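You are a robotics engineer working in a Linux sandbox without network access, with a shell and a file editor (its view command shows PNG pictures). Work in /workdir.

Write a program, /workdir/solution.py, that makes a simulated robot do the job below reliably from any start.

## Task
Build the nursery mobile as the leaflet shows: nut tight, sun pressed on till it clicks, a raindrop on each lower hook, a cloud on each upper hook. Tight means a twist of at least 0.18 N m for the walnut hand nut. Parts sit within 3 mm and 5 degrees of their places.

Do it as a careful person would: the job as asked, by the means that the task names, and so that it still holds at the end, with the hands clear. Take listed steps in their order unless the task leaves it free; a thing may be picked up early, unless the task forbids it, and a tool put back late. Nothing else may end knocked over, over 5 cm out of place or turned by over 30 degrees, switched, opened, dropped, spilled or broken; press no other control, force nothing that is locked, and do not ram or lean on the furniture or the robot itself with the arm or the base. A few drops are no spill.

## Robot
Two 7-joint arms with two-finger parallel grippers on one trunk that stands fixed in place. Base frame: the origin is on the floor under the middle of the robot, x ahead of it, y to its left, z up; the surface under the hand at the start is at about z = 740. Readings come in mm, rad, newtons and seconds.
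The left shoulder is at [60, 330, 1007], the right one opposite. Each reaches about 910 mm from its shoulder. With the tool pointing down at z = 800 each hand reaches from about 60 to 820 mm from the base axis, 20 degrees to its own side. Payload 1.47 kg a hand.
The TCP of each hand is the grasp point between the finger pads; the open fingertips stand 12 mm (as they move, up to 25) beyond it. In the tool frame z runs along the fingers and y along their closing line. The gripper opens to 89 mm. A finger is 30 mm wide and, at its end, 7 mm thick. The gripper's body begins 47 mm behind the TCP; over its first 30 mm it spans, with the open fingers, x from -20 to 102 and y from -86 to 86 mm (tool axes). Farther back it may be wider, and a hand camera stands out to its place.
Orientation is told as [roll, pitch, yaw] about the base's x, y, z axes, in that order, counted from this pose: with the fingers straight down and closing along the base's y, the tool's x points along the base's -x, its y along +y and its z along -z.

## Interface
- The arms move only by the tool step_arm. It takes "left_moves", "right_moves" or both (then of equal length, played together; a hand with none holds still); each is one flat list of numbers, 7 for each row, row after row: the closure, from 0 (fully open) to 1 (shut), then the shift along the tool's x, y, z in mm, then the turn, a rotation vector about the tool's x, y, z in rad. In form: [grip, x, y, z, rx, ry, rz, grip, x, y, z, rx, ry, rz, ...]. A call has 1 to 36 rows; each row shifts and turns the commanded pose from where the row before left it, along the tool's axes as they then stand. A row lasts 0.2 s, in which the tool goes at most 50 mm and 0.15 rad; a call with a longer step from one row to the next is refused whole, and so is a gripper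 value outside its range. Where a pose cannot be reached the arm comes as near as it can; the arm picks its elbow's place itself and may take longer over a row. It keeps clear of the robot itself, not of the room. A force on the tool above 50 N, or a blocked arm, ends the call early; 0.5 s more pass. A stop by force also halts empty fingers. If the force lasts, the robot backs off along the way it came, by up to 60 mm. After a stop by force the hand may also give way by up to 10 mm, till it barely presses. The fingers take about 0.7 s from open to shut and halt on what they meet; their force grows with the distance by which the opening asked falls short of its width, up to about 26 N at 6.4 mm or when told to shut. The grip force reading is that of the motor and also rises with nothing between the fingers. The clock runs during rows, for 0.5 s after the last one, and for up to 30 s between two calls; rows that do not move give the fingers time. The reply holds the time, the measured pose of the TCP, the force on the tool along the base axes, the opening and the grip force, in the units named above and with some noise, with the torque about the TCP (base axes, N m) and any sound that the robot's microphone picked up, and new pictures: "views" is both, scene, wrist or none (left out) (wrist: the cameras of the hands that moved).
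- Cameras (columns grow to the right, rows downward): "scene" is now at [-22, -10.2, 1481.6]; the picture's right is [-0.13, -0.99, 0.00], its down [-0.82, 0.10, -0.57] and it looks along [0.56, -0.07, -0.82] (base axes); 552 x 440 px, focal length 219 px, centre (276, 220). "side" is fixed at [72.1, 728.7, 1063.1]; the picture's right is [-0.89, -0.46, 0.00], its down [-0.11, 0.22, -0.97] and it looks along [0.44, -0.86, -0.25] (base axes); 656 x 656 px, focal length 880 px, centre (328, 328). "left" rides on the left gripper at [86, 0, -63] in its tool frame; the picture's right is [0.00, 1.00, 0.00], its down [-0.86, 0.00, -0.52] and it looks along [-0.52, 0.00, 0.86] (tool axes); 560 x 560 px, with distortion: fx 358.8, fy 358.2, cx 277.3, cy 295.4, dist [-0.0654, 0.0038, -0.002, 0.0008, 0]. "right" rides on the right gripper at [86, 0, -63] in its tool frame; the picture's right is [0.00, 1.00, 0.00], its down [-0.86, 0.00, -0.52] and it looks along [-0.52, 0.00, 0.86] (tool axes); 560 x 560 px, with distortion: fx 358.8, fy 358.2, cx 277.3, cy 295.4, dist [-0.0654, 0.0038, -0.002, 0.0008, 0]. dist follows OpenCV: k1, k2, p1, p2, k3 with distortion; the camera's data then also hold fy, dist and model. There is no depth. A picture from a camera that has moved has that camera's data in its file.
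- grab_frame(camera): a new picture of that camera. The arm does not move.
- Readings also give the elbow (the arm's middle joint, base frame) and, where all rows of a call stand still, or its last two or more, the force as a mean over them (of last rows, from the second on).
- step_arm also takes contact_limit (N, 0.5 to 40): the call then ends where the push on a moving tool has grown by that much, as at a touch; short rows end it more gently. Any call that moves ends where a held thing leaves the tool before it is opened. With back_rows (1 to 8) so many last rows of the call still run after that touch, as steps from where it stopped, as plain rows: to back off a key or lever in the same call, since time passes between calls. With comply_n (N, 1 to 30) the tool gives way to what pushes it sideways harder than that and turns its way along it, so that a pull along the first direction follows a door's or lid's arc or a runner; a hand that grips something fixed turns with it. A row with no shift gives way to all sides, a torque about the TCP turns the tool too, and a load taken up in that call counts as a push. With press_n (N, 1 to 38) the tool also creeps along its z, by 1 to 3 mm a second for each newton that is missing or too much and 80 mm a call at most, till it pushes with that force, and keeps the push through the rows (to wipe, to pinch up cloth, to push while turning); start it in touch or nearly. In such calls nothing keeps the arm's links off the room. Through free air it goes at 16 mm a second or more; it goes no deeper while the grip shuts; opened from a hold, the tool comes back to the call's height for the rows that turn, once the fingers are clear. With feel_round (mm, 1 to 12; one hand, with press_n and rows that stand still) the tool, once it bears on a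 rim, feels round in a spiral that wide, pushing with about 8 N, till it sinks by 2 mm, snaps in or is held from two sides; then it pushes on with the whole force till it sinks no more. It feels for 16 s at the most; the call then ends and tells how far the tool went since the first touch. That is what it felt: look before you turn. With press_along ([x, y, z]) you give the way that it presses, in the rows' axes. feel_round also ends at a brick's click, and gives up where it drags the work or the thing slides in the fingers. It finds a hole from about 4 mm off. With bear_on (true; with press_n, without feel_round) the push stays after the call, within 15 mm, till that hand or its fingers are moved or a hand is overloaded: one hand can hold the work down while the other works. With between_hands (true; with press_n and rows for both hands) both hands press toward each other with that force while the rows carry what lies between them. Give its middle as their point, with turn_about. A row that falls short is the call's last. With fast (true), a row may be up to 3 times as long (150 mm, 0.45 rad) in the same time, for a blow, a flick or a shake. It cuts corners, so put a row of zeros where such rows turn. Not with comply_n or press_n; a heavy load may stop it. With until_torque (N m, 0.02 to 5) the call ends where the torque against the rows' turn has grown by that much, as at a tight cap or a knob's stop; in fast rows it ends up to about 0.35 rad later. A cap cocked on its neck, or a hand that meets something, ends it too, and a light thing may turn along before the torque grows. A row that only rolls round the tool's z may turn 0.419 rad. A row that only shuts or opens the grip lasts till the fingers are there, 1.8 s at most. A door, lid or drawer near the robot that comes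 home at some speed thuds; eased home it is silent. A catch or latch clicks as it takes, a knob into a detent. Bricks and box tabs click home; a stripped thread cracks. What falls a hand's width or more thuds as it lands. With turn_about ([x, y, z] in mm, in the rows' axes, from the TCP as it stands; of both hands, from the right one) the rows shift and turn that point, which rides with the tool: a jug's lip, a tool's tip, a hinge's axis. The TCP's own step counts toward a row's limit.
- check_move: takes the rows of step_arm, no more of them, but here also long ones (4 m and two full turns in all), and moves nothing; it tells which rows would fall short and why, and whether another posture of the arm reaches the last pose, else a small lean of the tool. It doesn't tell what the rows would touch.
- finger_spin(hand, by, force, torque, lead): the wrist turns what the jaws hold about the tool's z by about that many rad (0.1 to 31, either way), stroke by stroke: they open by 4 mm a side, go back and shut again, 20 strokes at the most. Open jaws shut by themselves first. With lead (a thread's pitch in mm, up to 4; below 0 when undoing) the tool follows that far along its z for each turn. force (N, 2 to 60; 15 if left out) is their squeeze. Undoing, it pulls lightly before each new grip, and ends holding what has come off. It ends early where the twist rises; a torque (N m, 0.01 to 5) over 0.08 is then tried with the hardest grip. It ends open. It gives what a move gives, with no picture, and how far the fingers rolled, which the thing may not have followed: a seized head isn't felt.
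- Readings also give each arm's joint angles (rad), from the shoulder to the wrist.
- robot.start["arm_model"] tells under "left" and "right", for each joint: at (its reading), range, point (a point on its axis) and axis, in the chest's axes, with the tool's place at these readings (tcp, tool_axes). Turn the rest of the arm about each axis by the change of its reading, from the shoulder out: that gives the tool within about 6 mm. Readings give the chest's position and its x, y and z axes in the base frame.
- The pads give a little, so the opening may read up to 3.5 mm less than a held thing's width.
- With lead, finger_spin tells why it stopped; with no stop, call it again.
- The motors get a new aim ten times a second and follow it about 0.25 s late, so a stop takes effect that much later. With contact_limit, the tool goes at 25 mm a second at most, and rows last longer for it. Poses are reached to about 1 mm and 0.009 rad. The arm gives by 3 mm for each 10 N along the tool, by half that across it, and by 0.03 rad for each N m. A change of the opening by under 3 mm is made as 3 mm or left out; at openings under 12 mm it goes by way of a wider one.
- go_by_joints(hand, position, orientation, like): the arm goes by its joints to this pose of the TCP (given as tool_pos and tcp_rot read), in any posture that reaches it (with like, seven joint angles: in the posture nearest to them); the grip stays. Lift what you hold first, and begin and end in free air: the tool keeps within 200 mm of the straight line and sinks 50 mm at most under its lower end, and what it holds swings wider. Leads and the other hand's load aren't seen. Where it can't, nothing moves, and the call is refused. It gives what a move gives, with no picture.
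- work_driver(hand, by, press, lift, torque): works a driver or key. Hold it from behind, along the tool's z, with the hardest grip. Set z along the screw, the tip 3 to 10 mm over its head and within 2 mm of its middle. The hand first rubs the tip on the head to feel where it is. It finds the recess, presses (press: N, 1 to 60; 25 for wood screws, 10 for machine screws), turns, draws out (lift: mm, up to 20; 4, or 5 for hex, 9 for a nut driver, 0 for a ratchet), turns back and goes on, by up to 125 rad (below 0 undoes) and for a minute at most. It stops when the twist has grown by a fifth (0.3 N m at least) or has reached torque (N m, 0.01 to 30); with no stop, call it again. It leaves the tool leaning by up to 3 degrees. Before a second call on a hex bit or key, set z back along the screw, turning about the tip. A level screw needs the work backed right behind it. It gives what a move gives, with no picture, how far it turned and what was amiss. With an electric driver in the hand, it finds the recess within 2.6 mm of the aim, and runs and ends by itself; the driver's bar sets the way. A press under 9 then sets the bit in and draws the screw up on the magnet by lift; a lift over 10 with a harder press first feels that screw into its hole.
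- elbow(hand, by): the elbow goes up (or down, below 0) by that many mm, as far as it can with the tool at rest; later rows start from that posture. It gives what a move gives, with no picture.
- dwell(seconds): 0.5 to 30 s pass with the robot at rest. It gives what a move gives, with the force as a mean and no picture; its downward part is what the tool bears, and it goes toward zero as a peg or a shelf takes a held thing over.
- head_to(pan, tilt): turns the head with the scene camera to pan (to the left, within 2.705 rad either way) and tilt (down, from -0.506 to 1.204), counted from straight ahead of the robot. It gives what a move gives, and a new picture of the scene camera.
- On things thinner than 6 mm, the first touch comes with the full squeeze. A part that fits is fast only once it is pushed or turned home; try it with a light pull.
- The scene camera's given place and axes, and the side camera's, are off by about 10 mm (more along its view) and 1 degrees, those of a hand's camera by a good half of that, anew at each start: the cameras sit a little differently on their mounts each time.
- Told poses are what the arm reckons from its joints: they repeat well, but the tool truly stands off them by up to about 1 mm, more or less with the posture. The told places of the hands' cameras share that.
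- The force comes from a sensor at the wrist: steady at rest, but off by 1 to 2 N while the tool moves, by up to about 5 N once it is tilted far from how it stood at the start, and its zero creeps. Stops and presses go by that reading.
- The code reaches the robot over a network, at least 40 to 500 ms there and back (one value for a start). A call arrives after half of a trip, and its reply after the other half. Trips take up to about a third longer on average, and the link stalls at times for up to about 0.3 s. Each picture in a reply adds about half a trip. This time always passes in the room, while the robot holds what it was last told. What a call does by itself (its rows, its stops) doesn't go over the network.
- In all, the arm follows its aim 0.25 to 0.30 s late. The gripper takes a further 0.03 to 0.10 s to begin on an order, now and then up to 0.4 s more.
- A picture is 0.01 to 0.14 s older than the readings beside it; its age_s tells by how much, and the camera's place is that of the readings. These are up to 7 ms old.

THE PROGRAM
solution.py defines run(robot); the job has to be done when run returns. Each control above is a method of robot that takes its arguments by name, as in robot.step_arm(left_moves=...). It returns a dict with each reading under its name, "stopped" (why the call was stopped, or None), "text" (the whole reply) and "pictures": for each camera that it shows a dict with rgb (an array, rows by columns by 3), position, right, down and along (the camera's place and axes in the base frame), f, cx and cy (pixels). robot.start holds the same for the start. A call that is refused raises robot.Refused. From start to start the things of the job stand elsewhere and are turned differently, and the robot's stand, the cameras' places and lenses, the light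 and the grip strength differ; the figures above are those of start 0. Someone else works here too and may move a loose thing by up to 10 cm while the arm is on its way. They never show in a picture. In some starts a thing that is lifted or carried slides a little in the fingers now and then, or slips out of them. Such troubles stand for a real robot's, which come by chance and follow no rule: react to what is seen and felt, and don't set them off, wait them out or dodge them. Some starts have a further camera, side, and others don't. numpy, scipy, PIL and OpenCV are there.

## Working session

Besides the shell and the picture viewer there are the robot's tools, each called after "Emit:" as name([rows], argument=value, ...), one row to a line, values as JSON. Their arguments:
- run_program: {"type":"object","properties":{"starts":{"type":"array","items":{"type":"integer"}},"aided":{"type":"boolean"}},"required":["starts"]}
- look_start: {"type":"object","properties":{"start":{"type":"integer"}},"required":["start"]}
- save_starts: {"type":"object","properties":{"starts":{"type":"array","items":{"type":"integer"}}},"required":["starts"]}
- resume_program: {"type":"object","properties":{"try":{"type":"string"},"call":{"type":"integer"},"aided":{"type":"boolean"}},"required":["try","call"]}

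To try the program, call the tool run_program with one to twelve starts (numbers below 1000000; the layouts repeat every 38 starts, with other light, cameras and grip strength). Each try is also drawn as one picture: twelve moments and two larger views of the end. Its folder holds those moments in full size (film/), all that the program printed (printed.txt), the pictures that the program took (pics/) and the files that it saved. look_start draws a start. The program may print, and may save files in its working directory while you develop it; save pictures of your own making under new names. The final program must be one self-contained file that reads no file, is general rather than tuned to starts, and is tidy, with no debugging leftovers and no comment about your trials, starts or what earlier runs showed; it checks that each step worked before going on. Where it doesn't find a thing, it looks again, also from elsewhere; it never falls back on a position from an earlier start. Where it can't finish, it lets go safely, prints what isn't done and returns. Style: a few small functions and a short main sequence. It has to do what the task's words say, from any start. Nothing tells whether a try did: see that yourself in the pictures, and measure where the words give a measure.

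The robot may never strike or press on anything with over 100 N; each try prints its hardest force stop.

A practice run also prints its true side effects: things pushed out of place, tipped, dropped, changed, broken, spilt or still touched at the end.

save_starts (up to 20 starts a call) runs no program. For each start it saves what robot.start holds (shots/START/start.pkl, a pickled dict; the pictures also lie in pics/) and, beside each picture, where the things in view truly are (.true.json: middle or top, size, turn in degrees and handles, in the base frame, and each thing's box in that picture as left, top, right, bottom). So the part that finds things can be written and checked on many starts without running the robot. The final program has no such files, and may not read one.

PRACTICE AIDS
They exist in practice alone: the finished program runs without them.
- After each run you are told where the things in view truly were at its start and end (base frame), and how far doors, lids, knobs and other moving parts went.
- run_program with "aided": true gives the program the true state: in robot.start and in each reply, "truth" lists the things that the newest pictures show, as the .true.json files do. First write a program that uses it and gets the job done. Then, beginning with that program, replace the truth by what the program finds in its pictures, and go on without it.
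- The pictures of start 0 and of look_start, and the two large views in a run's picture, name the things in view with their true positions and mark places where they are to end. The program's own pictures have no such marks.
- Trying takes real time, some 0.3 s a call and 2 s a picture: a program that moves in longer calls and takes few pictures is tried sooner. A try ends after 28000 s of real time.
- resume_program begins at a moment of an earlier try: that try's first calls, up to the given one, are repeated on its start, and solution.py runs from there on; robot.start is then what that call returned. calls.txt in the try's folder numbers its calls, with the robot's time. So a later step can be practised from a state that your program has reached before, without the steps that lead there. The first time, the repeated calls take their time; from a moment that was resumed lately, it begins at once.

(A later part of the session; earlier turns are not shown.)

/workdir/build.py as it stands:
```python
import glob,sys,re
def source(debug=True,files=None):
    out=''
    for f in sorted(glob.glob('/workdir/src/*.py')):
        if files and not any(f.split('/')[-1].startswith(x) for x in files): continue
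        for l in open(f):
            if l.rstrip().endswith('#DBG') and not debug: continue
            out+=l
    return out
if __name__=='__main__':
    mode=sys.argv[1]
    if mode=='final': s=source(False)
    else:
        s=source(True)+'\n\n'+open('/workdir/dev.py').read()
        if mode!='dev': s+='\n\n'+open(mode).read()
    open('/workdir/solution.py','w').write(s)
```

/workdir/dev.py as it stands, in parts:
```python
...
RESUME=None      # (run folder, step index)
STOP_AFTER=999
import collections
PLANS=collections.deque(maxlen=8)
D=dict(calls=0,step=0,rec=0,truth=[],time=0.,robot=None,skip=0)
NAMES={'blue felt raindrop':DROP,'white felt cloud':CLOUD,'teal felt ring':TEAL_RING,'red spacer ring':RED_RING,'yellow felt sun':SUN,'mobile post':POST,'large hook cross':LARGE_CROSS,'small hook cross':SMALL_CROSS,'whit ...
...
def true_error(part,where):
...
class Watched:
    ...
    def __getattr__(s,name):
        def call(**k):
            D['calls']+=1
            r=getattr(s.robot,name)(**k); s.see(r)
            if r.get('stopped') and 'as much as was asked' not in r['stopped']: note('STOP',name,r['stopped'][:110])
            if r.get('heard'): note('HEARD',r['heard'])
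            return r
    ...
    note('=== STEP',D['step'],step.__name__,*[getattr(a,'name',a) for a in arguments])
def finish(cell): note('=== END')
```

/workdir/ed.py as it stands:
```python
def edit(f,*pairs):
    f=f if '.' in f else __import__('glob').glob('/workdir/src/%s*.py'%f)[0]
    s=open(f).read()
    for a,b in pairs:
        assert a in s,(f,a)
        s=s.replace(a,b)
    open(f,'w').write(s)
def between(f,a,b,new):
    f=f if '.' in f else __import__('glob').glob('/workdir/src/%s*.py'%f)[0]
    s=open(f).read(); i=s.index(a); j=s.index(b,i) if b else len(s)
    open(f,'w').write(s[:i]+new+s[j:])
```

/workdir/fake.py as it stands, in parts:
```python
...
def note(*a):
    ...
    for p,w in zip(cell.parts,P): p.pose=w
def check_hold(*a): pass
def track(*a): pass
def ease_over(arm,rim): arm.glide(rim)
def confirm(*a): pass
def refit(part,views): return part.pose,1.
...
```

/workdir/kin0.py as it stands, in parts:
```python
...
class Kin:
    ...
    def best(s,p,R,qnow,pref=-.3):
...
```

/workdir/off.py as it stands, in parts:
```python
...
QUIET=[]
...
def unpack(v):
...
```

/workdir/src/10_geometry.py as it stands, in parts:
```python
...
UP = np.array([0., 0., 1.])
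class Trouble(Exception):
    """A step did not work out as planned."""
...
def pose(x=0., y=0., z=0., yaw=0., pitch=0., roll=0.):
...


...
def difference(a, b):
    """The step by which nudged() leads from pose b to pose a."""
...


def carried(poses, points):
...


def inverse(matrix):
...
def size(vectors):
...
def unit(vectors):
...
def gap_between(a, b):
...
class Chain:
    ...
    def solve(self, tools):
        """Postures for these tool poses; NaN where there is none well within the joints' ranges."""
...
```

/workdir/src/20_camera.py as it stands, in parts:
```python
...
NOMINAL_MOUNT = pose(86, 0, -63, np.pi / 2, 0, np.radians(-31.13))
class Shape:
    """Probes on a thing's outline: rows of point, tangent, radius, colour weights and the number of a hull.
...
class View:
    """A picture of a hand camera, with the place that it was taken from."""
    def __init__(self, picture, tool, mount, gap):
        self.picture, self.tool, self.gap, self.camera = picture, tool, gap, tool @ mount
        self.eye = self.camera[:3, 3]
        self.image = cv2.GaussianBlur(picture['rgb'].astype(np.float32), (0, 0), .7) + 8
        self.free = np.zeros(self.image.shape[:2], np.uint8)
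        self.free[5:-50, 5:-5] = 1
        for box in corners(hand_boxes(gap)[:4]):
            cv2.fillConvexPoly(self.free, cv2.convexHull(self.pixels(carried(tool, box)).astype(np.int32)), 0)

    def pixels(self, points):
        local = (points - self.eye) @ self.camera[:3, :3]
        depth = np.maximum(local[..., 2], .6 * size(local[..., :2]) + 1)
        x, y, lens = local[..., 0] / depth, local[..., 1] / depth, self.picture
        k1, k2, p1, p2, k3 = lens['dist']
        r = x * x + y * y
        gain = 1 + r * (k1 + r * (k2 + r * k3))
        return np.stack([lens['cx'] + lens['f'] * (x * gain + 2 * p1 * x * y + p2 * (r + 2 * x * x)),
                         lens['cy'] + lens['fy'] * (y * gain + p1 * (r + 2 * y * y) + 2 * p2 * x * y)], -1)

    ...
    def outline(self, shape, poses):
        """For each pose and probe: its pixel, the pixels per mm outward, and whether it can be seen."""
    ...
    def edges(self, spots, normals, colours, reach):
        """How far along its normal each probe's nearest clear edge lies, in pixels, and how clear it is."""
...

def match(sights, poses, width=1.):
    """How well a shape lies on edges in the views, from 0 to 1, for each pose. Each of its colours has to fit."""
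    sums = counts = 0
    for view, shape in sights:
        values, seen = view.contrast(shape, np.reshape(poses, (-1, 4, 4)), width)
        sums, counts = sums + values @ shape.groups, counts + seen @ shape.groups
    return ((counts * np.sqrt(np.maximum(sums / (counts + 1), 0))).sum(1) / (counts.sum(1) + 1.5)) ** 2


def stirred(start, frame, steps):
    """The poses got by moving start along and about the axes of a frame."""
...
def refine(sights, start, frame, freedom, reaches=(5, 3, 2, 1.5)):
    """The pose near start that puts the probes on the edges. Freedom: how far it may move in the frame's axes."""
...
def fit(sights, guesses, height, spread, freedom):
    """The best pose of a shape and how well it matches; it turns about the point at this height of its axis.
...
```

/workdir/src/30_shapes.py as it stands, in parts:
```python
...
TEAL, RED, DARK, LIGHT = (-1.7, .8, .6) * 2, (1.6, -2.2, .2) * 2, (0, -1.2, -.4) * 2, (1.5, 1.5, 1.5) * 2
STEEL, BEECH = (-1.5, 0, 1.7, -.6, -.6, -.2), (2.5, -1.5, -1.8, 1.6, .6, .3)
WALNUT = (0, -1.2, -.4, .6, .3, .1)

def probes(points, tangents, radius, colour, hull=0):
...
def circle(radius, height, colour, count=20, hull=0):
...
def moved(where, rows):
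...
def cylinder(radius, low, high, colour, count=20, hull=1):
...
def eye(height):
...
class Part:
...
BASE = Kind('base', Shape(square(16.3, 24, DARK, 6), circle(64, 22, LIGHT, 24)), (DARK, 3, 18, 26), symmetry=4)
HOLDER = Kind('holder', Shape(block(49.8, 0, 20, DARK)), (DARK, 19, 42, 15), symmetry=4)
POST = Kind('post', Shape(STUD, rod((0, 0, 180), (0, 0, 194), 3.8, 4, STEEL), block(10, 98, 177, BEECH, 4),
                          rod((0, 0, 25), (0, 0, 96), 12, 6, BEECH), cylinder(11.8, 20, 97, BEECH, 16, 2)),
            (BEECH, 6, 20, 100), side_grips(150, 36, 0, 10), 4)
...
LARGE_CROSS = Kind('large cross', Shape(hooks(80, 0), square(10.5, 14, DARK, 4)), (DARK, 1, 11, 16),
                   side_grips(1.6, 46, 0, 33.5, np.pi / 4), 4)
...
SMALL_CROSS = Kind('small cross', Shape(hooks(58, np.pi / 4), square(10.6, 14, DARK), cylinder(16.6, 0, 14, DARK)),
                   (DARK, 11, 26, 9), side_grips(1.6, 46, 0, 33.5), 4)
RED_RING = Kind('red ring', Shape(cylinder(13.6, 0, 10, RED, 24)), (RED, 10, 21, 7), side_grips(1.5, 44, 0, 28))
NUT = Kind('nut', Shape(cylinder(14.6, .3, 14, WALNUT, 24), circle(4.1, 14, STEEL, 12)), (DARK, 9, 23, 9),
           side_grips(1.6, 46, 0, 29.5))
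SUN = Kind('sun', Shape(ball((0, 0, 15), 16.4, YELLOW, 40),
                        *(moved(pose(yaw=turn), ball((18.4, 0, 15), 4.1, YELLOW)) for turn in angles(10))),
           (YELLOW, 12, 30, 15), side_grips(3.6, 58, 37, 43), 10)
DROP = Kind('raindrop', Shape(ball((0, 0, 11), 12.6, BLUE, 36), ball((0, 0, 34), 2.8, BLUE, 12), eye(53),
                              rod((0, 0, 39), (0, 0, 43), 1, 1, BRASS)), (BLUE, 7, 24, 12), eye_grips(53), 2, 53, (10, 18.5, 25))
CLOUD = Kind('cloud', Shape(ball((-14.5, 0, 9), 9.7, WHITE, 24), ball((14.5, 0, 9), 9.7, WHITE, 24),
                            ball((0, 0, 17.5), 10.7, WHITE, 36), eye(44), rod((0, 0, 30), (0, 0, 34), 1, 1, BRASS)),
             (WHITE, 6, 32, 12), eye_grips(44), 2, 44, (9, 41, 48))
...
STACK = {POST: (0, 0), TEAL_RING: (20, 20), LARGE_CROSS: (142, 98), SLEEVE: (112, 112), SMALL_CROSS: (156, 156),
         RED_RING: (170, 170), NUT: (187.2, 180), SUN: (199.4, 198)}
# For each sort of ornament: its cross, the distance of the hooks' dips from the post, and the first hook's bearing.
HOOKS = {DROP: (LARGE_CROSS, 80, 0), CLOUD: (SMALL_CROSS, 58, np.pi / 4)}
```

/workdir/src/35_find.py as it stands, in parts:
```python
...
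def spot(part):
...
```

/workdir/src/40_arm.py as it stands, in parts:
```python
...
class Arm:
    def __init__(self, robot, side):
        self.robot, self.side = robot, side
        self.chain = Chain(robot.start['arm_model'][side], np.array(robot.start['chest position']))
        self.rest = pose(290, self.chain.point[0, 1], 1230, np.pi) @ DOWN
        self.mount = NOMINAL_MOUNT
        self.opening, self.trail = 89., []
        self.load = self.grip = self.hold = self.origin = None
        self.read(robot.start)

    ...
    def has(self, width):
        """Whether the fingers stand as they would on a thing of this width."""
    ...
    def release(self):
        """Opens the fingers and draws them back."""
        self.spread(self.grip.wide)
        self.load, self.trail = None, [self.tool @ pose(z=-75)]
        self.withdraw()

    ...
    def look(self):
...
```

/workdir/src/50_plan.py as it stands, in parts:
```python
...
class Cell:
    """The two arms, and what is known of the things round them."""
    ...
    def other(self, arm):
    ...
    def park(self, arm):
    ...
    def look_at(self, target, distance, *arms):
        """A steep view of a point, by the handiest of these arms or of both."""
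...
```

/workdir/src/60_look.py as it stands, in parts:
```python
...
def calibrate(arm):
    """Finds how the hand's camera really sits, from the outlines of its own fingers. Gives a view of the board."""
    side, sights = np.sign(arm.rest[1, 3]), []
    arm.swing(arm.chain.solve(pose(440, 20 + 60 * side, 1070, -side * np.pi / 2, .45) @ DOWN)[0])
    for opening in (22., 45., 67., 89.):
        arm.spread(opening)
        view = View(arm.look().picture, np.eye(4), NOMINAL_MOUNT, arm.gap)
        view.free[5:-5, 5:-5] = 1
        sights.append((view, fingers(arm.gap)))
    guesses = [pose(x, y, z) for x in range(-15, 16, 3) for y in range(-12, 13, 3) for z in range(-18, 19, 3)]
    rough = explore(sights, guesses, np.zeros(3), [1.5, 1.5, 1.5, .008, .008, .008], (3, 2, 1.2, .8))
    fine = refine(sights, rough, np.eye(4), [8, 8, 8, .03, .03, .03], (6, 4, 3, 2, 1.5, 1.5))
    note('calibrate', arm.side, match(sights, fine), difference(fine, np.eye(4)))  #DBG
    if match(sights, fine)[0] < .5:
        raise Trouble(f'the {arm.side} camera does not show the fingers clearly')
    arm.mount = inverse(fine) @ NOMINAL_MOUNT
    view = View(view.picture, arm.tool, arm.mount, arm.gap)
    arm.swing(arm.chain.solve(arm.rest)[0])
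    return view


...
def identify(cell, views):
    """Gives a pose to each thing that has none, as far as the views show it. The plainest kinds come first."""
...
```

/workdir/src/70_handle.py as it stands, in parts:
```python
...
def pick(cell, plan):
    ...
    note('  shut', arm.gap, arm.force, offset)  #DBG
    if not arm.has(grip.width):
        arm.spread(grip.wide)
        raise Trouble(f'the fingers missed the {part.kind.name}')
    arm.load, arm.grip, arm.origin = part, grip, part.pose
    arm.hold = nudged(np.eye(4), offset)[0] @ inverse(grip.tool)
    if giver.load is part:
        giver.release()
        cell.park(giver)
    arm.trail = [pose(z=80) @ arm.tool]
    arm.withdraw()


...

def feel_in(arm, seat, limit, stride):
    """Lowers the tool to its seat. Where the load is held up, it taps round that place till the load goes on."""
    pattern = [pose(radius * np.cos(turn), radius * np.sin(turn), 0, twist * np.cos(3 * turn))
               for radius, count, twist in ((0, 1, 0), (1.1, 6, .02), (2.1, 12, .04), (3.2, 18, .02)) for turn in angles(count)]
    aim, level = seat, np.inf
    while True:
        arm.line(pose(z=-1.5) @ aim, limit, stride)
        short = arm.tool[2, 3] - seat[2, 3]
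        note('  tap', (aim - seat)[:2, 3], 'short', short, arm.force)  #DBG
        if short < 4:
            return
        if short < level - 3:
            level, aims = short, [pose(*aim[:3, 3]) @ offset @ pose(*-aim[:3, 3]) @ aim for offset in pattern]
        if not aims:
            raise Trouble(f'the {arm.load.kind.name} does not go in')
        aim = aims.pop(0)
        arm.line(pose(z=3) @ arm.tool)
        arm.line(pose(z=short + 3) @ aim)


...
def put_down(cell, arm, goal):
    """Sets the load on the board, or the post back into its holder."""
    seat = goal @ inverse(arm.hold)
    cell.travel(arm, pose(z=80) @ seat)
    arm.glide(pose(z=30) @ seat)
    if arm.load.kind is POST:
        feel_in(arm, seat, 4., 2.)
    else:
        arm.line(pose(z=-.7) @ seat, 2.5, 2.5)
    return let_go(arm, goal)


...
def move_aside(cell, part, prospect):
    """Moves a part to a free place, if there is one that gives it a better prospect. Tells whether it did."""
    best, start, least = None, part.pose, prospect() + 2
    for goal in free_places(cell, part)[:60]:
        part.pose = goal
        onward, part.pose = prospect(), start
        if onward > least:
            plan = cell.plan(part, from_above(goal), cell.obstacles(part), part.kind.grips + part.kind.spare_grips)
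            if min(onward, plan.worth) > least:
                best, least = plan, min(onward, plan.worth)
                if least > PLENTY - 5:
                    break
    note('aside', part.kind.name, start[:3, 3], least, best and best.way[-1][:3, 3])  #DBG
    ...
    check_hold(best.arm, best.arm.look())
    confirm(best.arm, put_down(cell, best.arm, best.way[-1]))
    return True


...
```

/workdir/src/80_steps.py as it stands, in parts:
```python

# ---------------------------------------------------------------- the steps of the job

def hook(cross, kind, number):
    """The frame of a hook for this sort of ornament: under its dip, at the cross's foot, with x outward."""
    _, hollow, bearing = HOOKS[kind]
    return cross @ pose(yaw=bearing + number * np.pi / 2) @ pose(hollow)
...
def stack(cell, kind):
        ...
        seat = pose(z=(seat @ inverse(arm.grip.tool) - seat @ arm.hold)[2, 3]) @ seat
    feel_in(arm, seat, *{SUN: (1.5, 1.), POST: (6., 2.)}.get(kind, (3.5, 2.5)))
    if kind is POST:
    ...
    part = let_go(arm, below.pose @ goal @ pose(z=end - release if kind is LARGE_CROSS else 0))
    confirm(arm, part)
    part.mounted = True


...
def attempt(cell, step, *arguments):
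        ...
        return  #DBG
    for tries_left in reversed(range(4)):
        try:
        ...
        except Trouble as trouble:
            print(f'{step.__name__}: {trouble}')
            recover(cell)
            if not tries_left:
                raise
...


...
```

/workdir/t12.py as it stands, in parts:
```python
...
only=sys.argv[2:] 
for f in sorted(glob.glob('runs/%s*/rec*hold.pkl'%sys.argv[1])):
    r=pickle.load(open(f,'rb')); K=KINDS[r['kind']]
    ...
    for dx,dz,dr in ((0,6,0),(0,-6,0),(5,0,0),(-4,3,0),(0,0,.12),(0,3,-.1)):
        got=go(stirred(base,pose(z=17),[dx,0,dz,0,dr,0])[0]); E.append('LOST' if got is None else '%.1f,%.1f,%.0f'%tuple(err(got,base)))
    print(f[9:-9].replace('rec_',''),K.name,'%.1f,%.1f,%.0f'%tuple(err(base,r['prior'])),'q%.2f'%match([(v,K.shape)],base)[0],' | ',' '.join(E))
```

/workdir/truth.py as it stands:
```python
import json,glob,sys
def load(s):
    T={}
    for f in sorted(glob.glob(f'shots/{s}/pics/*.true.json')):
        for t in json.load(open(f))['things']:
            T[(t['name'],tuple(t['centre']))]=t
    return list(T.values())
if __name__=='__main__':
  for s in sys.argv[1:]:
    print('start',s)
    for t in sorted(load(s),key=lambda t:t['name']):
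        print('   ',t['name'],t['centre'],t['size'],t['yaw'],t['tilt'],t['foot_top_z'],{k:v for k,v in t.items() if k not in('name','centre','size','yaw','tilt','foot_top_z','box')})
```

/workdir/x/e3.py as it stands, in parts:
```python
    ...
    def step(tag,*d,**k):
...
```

```bash
cd /workdir; export OMP_NUM_THREADS=1; python - <<'E'
from ed import *
between('60','def check_hold','def track','''def learn_hold(arm):
    """Sees how the load sits in the fingers, and keeps its outline just as it shows there."""
    grip, kind = arm.grip, arm.load.kind
    squash = np.diag([1, min(1., arm.gap / grip.width) if grip.tight else 1., 1, 1])
    shape = Shape(moved(inverse(arm.hold) @ squash @ arm.hold, kind.shape.probes))
    view, turn = arm.look().in_hand(), .05 if kind in (LARGE_CROSS, SMALL_CROSS) else 1e-4
    prior = arm.hold  #DBG
    arm.hold = refine([(view, shape)], arm.hold, pose(z=17), [1.5, .3, .1, .003, .003, turn])
    arm.outline = view.traced(shape, arm.hold)
    record('learn', view=view, kind=kind.name, shape=shape, prior=prior, firm=arm.hold)  #DBG
    note('  learn', match([(view, shape)], arm.hold), match([(view, arm.outline)], arm.hold), difference(arm.hold, prior), true_error(arm.load, arm.tool @ arm.hold))  #DBG


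def check_hold(arm, view):
    """Sees that the load is still in the hand, and whether it has slid there."""
    sights, height = [(view.in_hand(), arm.outline)], (inverse(arm.hold) @ pose(z=17))[2, 3]
    turn = .03 * (arm.load.kind in (LARGE_CROSS, SMALL_CROSS))
    slid, quality = fit(sights, arm.hold, height, [3, 0, 4, 0, .05, turn], [4, .3, 4, .003, .03, turn])
    record('hold', view=sights[0][0], kind=arm.load.kind.name, shape=arm.outline, prior=arm.hold, firm=slid)  #DBG
    note('hold', arm.load.kind.name, arm.gap, match(sights, arm.hold), 'slid', quality, difference(slid, arm.hold), true_error(arm.load, arm.tool @ arm.hold))  #DBG
    if quality < .25 or not arm.has(arm.grip.width):
        raise Trouble(f'the {arm.load.kind.name} is not in the hand')
    if quality > match(sights, arm.hold)[0] + .08:
        arm.hold = slid


''')
between('60','def confirm',None,'''def confirm(cell, arm, part):
    """Sees that a part that was just let go is where it was meant to be, if need be from other places as well."""
    turn = .05 * bool(part.kind.symmetry)
    for distance in (0, 200, 260):
        view = cell.look_at(spot(part), distance, cell.other(arm) if distance > 200 else arm) if distance else arm.look()
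        where, quality = fit([(view, part.kind.shape)], part.pose, part.kind.spot[3],
                             [1.5, 1.5, 0, 0, 0, turn], [3, 3, .5, .02, .02, turn * 2])
        record('confirm', view=view, kind=part.kind.name, prior=part.pose, fit=where)  #DBG
        note('confirm', part.kind.name, quality, difference(where, part.pose), true_error(part, part.pose))  #DBG
        if quality > .3 and gap_between(where, part.pose) < 7:
            return
    part.pose = None
    raise Trouble(f'the {part.kind.name} did not stay in its place')
''')
edit('20',('''        self.picture, self.tool, self.gap, self.camera = picture, tool, gap, tool @ mount
''','''        self.picture, self.tool, self.mount, self.gap, self.camera = picture, tool, mount, gap, tool @ mount
'''),('''    def pixels(self, points):''','''    def in_hand(self, mount=None):
        """The same picture, for poses that are told in the tool's frame."""
        return View(self.picture, np.eye(4), self.mount, self.gap)

    def pixels(self, points):'''.replace(", mount=None","")),
('''

def match(''','''
    def traced(self, shape, where):
        """The visible probes of a shape at this pose, each put on the edge next to it."""
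        spots, outward, seen = (values[0] for values in self.outline(shape, where[None]))
        offset, clear = self.edges(spots, unit(outward), shape.colour, 4)
        normals = unit(np.cross(shape.point - carried(inverse(where), self.eye[None]), shape.tangent))
        points = shape.point + normals * (offset * (clear > .04) / size(outward))[:, None]
        return Shape(np.column_stack([points, shape.probes[:, 3:-1], 0 * offset])[seen])


def match('''))
edit('60',("view = View(arm.look().picture, np.eye(4), NOMINAL_MOUNT, arm.gap)","view = View(arm.look().picture, np.eye(4), NOMINAL_MOUNT, arm.gap)"))
edit('40',("self.load = self.grip = self.hold = self.origin = None","self.load = self.grip = self.hold = self.outline = self.origin = None"),
("""        self.load, self.trail = None, [self.tool @ pose(z=-75)]
""","""        backs = self.tool @ [pose(z=-back) for back in (75, 55, 40)]
        self.load, self.trail = None, [backs[np.argmin(np.isnan(self.chain.solve(backs)[:, 0]))]]
"""),("draws them back.","draws them back, as far as the arm reaches."))
edit('70',("""        cell.park(giver)
""","""        cell.park(giver)
    learn_hold(arm)
"""),("confirm(best.arm,","confirm(cell, best.arm,"))
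edit('80',("confirm(arm, part)","confirm(cell, arm, part)"))
edit('dev.py',("            D['calls']+=1\n","            D['calls']+=1\n            if D['time']>CAP: raise Capped()\n"),("STOP_AFTER=999\n","STOP_AFTER=999\nCAP=1500\nclass Capped(Exception): pass\n"),
("def finish(cell): note('=== END')","""def finish(cell): note('=== END','cpu %.0f'%time.process_time())
_run=run
def run(robot):
    try: _run(robot)
    except Capped: print('CAPPED'); note('=== CAPPED','cpu %.0f'%time.process_time())"""))
edit('80',("            print(f'{step.__name__}: {trouble}')\n","            print(f'{step.__name__}: {trouble}')\n            note('TROUBLE', trouble)  #DBG\n"))
edit('fake.py',("def track(*a): pass","def learn_hold(*a): pass\ndef track(*a): pass"))
E
python fake.py 20 | cut -c1-300; cat > t17.py <<'E'
from off import *
KINDS={k.name:k for k in (BASE,HOLDER,*STACK,DROP,CLOUD)}
class A: pass
def record(*a,**k): pass
QUIET+=['hold','  learn']
for f in sorted(glob.glob('runs/%s*/rec*hold.pkl'%sys.argv[1])):
    r=pickle.load(open(f,'rb')); K=KINDS[r['kind']]
    v=unpack(r['view']); g=min(K.grips+K.spare_grips,key=lambda g:size(difference(inverse(g.tool),r['prior'])*[1,1,1,30,30,30]))
    arm=A(); arm.grip=g; arm.load=Part(K); arm.gap=v.gap; arm.mount=v.camera; arm.has=lambda w:True; arm.look=lambda:v; arm.hold=r['prior']; arm.tool=np.eye(4)
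    learn_hold(arm); base=arm.hold
    def go(prior):
        arm.hold=prior
        try: check_hold(arm,v)
        except Trouble: return None
        return arm.hold
    c=K.spot[3] if not K.eye else K.eye
    def err(a,b): return difference(a@pose(z=c),b@pose(z=c))[[0,2,4]]*[1,1,57.3]
    E=[]
    for dx,dz,dr in ((0,0,0),(0,6,0),(0,-6,0),(5,0,0),(-4,3,0),(0,0,.12),(0,3,-.1)):
        got=go(stirred(base,pose(z=17),[dx,0,dz,0,dr,0])[0]); E.append('LOST' if got is None else '%.1f,%.1f,%.0f'%tuple(err(got,base)))
    print(f[14:-9].replace('rec_',''),K.name,len(arm.outline.probes),'%.1f,%.1f'%tuple(err(base,r['prior'])[:2]),'q%.2f'%match([(v,arm.outline)],base)[0],'|',' '.join(E))
E
python t17.py 028
```

```text
20 calls 320 picks 19 low [4.59, 6.86, 9.85, 14.35] 44s ['UNREACHABLE left [703.5 49.1 955. ]', 'no way [[ 0.3 1.  0.  0.7 0.3 1.4 1.8]\n [-0. -0.6 0.  1.8 0.  2. -0. ]] [ 0.9 123.9] [2 40 40]', 'TROUBLE hang raindrop 2 no free way for the left arm']
27/078 sun 48 2.1,0.0 q0.81 | 0.0,0.0,0 0.1,-0.1,0 0.1,-0.1,0 0.1,-0.1,0 -4.0,3.0,0 -0.6,-0.2,7 -0.2,0.2,-1
27/099 cloud 55 -0.2,0.0 q0.78 | 0.0,0.0,0 -0.0,0.2,-0 -0.0,-0.2,0 0.1,0.0,-0 -0.1,0.0,0 -1.7,-2.8,5 0.1,0.2,-0
27/120 post 46 0.1,0.0 q0.63 | 0.0,0.0,0 0.0,6.0,0 -0.9,3.8,-0 0.8,3.3,-1 -0.8,0.8,0 -3.9,7.3,1 -2.2,5.2,0
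27/142 teal ring 25 -0.2,0.0 q0.82 | 0.0,0.0,0 -0.1,0.1,-0 0.2,-0.3,0 1.7,-1.4,-0 -0.1,0.2,-0 0.3,-0.4,0 -0.3,0.4,-0
27/170 teal ring 25 -0.1,0.0 q0.72 | 0.0,0.0,0 -0.0,0.0,-0 0.2,-0.4,-0 -0.0,0.0,0 -0.1,0.2,-0 0.4,-0.4,0 -0.2,0.2,-0
27/238 large cross 47 1.6,0.0 q0.00 | -1.8,-6.4,-1 -1.8,-6.4,-1 -1.8,-6.4,-1 -1.8,-6.4,-1 -1.8,-6.4,-1 -1.9,-6.3,-1 -1.9,-6.3,-1
27/261 sleeve 35 0.1,0.0 q0.78 | 0.0,0.0,0 0.1,-0.1,-0 0.0,-0.0,-0 0.2,-0.1,-0 -0.2,0.1,0 -2.0,1.2,2 0.7,-0.5,-1
27/284 small cross 71 -0.8,-0.0 q0.78 | 0.0,0.0,0 -0.0,-0.0,-0 -0.0,0.0,0 0.8,-0.8,0 -0.0,0.0,-0 -0.0,0.1,0 0.1,-0.2,-1
27/307 red ring 17 -0.3,0.0 q0.55 | 0.0,0.0,0 -8.3,11.4,1 0.5,-0.6,1 -0.4,0.5,-1 -10.6,13.4,2 -5.4,7.7,10 -11.6,14.9,-2
27/329 nut 32 -0.1,0.0 q0.76 | 0.0,0.0,0 -0.3,0.3,-1 -0.2,0.2,-0 -0.3,0.3,-1 -4.0,3.0,0 -0.0,0.0,7 -0.4,0.5,-2
27/487 nut 32 -0.0,0.0 q0.76 | 0.0,0.0,0 -0.4,0.4,-1 -0.3,0.3,-1 0.3,-0.3,1 -4.0,3.0,0 0.0,-0.1,7 -0.4,0.5,-2
27/645 nut 32 0.3,0.0 q0.77 | 0.0,0.0,0 -0.2,0.2,-0 0.1,-0.2,1 0.8,-0.7,0 -4.0,3.0,0 0.0,-0.1,7 -0.4,0.5,-2
27/803 nut 32 -2.5,-0.0 q0.76 | 0.0,0.0,0 -0.3,0.2,-0 0.1,-0.1,1 0.1,-0.1,0 -4.0,3.0,0 0.7,-0.7,3 -0.6,0.6,-3
35/079 sun 52 1.7,0.0 q0.85 | 0.0,0.0,0 0.3,-0.3,0 0.2,-0.2,0 0.3,-0.2,0 0.1,-0.1,0 -0.6,-0.2,7 -0.3,0.3,-1
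35/095 raindrop 61 0.4,-0.0 q0.89 | 0.0,0.0,0 -0.1,0.4,-0 0.2,-0.2,-0 0.3,-0.0,-0 -0.2,0.4,0 0.3,0.1,-0 0.3,0.1,-0
35/119 post 49 0.5,0.0 q0.63 | 0.0,0.0,0 0.0,6.0,0 -0.0,3.6,-1 5.0,0.0,0 -0.4,0.4,0 -1.2,4.9,-0 -0.8,4.5,-1
35/143 teal ring 23 1.0,0.0 q0.81 | 0.0,0.0,0 -0.0,0.0,0 -0.0,0.0,0 -0.1,0.1,-0 -0.3,0.3,-0 0.5,-0.6,0 -1.5,1.7,-1
35/171 teal ring 24 1.4,0.0 q0.61 | 0.0,0.0,0 0.5,-0.5,0 1.3,-1.3,1 1.4,-1.4,1 -0.3,0.3,-0 1.4,-1.4,1 0.1,-0.1,0
35/192 large cross 45 0.1,0.0 q0.86 | 0.0,0.0,0 -0.0,0.0,0 -0.0,0.0,0 0.1,-0.1,0 -0.0,0.0,-0 0.0,0.0,0 -0.0,0.0,-0
35/213 sleeve 36 -0.5,-0.0 q0.69 | 0.0,0.0,0 0.3,-0.2,-0 0.2,-0.1,-0 0.2,-0.1,-0 -0.2,0.1,0 -2.7,1.6,3 0.3,-0.2,-0
35/236 small cross 70 0.1,0.0 q0.88 | 0.0,0.0,0 -1.4,1.4,-1 0.0,-0.0,-0 0.0,-0.0,-0 0.0,-0.0,-0 0.0,0.0,0 0.0,-0.0,-0
35/258 red ring 20 -0.5,0.0 q0.69 | 0.0,0.0,0 -0.4,0.4,-1 -0.5,0.5,-2 -0.6,0.6,-2 -4.0,3.0,0 0.2,0.0,7 -1.3,1.5,-4
35/280 nut 32 0.1,0.0 q0.71 | 0.0,0.0,0 -0.3,0.2,-1 0.1,-0.1,-0 0.1,-0.1,-0 -4.0,3.0,0 0.0,0.0,7 -0.4,0.4,-3
```

```bash
cd /workdir; export OMP_NUM_THREADS=1; python - <<'E'
from ed import *
edit('40',("(75, 55, 40)","(75, 55, 40, 25)"))
edit('30',("Shape(cylinder(13.6, 0, 10, RED, 24))","Shape(cylinder(13.6, .2, 9.7, RED, 32), circle(7.7, 10, HOLLOW, 14))"),
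("WALNUT = (0, -1.2, -.4, .6, .3, .1)","WALNUT, HOLLOW = (0, -1.2, -.4, .6, .3, .1), (-1.6, 2.2, -.2, -.5, -.7, -.5)"))
edit('70',("def feel_in(arm, seat, limit, stride):","def feel_in(arm, seat):"),("    aim, level = seat, np.inf\n","    limit, stride, slack = TOUCH.get(arm.load.kind, (3.5, 2.5, 9))\n    aim, level = seat, np.inf\n"),
("if short < 4:","if short < slack:"),("feel_in(arm, seat, 4., 2.)","feel_in(arm, seat)"))
edit('80',("feel_in(arm, seat, *{SUN: (1.5, 1.), POST: (6., 2.)}.get(kind, (3.5, 2.5)))","feel_in(arm, seat)"))
edit('30',("# For each sort of ornament","# For parts that need their own: the force that ends a push, its stride, and how far short of its seat it may end.\nTOUCH = {POST: (6., 2., 9), RED_RING: (3.5, 2.5, 5), SUN: (1.5, 1., 4)}\n# For each sort of ornament"))
E
python fake.py 20 | cut -c1-300; python t17.py 028 | grep red; cat > t18.py <<'E'
from off import *
QUIET+=['identify']
for f in sys.argv[1:]:
    r=pickle.load(open(f,'rb')); views=[unpack(v) for v in r['views']]; D['truth']=r['truth']
    cell=Cell(Rb); cell.frame=cell.base.pose=r['frame']
    def no(*a): raise Trouble()
    cell.look_at=no; Q=collections.defaultdict(list)
    _l=locate
    def locate(views,kind,point,frame):
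        w,q=_l(views,kind,point,frame); Q[kind.name].append(round(q,2)); return w,q
    t=time.time(); identify(cell,views); locate=_l
    bad=[(p.kind.name,'LOST' if p.pose is None else true_error(p,p.pose)) for p in cell.parts if p.pose is None or p.kind in (SUN,NUT,RED_RING)]
    print(f,'%.0fs'%(time.time()-t),bad,{k:[float(x) for x in v] for k,v in Q.items() if k in('sun','nut','red ring')})
E
python t18.py runs/028*/rec_068_survey.pkl runs/022*/rec_04*_survey.pkl
```

```text
20 calls 333 picks 19 low [4.59, 6.86, 9.85, 14.35] 40s []
27/307 red ring 38 -0.0,0.0 q0.68 | 0.0,0.0,0 -1.4,1.5,-4 -0.1,0.1,-0 0.0,-0.0,-0 -4.0,3.0,0 1.1,-1.2,3 -1.0,1.2,-3
35/258 red ring 40 0.4,0.0 q0.77 | 0.0,0.0,0 -0.4,0.4,-1 -0.3,0.3,-1 -0.2,0.2,-0 -4.0,3.0,0 0.2,-0.1,7 -0.9,0.9,-3
runs/028_start27/rec_068_survey.pkl 12s [('red ring', 'TRUE e[ 0.6 0.2 -0.2] yaw 0 tilt 0/0'), ('nut', 'TRUE e[ 0.3 0.5 -0.2] yaw 0 tilt 0/0'), ('sun', 'TRUE e[ 0.1 0.4 -0.7] yaw 3 tilt 0/0')] {}
runs/028_start35/rec_068_survey.pkl 15s [('red ring', 'TRUE e[ 0.1 -0.1 0. ] yaw 0 tilt 0/0'), ('nut', 'TRUE e[0.1 0.3 0.1] yaw 0 tilt 0/0'), ('sun', 'TRUE e[ 0.2 0.3 -0.1] yaw 1 tilt 0/0')] {}
runs/022_start0/rec_047_survey.pkl 11s [('red ring', 'TRUE e[-1.8 -0.3 0.4] yaw 0 tilt 0/0'), ('nut', 'TRUE e[-1.9 0.9 -0.1] yaw 0 tilt 0/0'), ('sun', 'TRUE e[-1.8 0.9 -0.4] yaw 2 tilt 0/0')] {}
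runs/022_start12/rec_047_survey.pkl 13s [('red ring', 'TRUE e[-1.8 0.9 -0.6] yaw 0 tilt 0/0'), ('nut', 'TRUE e[-1.6 0.6 -0.2] yaw 0 tilt 0/0'), ('sun', 'TRUE e[-1.7 0.1 -0.4] yaw 3 tilt 0/0')] {}
runs/022_start4/rec_047_survey.pkl 22s [('post', 'LOST'), ('red ring', 'TRUE e[-3.2 1.1 0. ] yaw 0 tilt 0/0'), ('nut', 'TRUE e[-0.9 -0.1 -0.9] yaw 0 tilt 22/21'), ('sun', 'TRUE e[-0.3 -0.2 -0.2] yaw -2 tilt 0/0'), ('raindrop', 'LOST'), ('cloud', 'LOST'), ('cloud', 'LOST')] {}
```

```bash
cd /workdir; export OMP_NUM_THREADS=1; python - <<'E'
from ed import *
edit('80',("    for tries_left in reversed(range(4)):","    for tries_left in reversed(range(TRIES)):"))
edit('80',("# ---------------------------------------------------------------- the steps of the job\n","# ---------------------------------------------------------------- the steps of the job\n\nTRIES = 4\n\n"))
open('dev.py','a').write('''TRIES=3
_attempt=attempt
def attempt(cell,step,*a):
    try: _attempt(cell,step,*a)
    except Trouble as e:
        note('GAVE UP',e)
        if step is not hang and step is not tighten and step is not press_sun: raise
''')
E
head -12 src/10_geometry.py | tail -8; python build.py dev; python -c "import solution"
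```

```text
"""
from contextlib import suppress
from dataclasses import dataclass, field, replace

import cv2
import numpy as np
from scipy.ndimage import gaussian_filter1d
from scipy.sparse.csgraph import dijkstra
```

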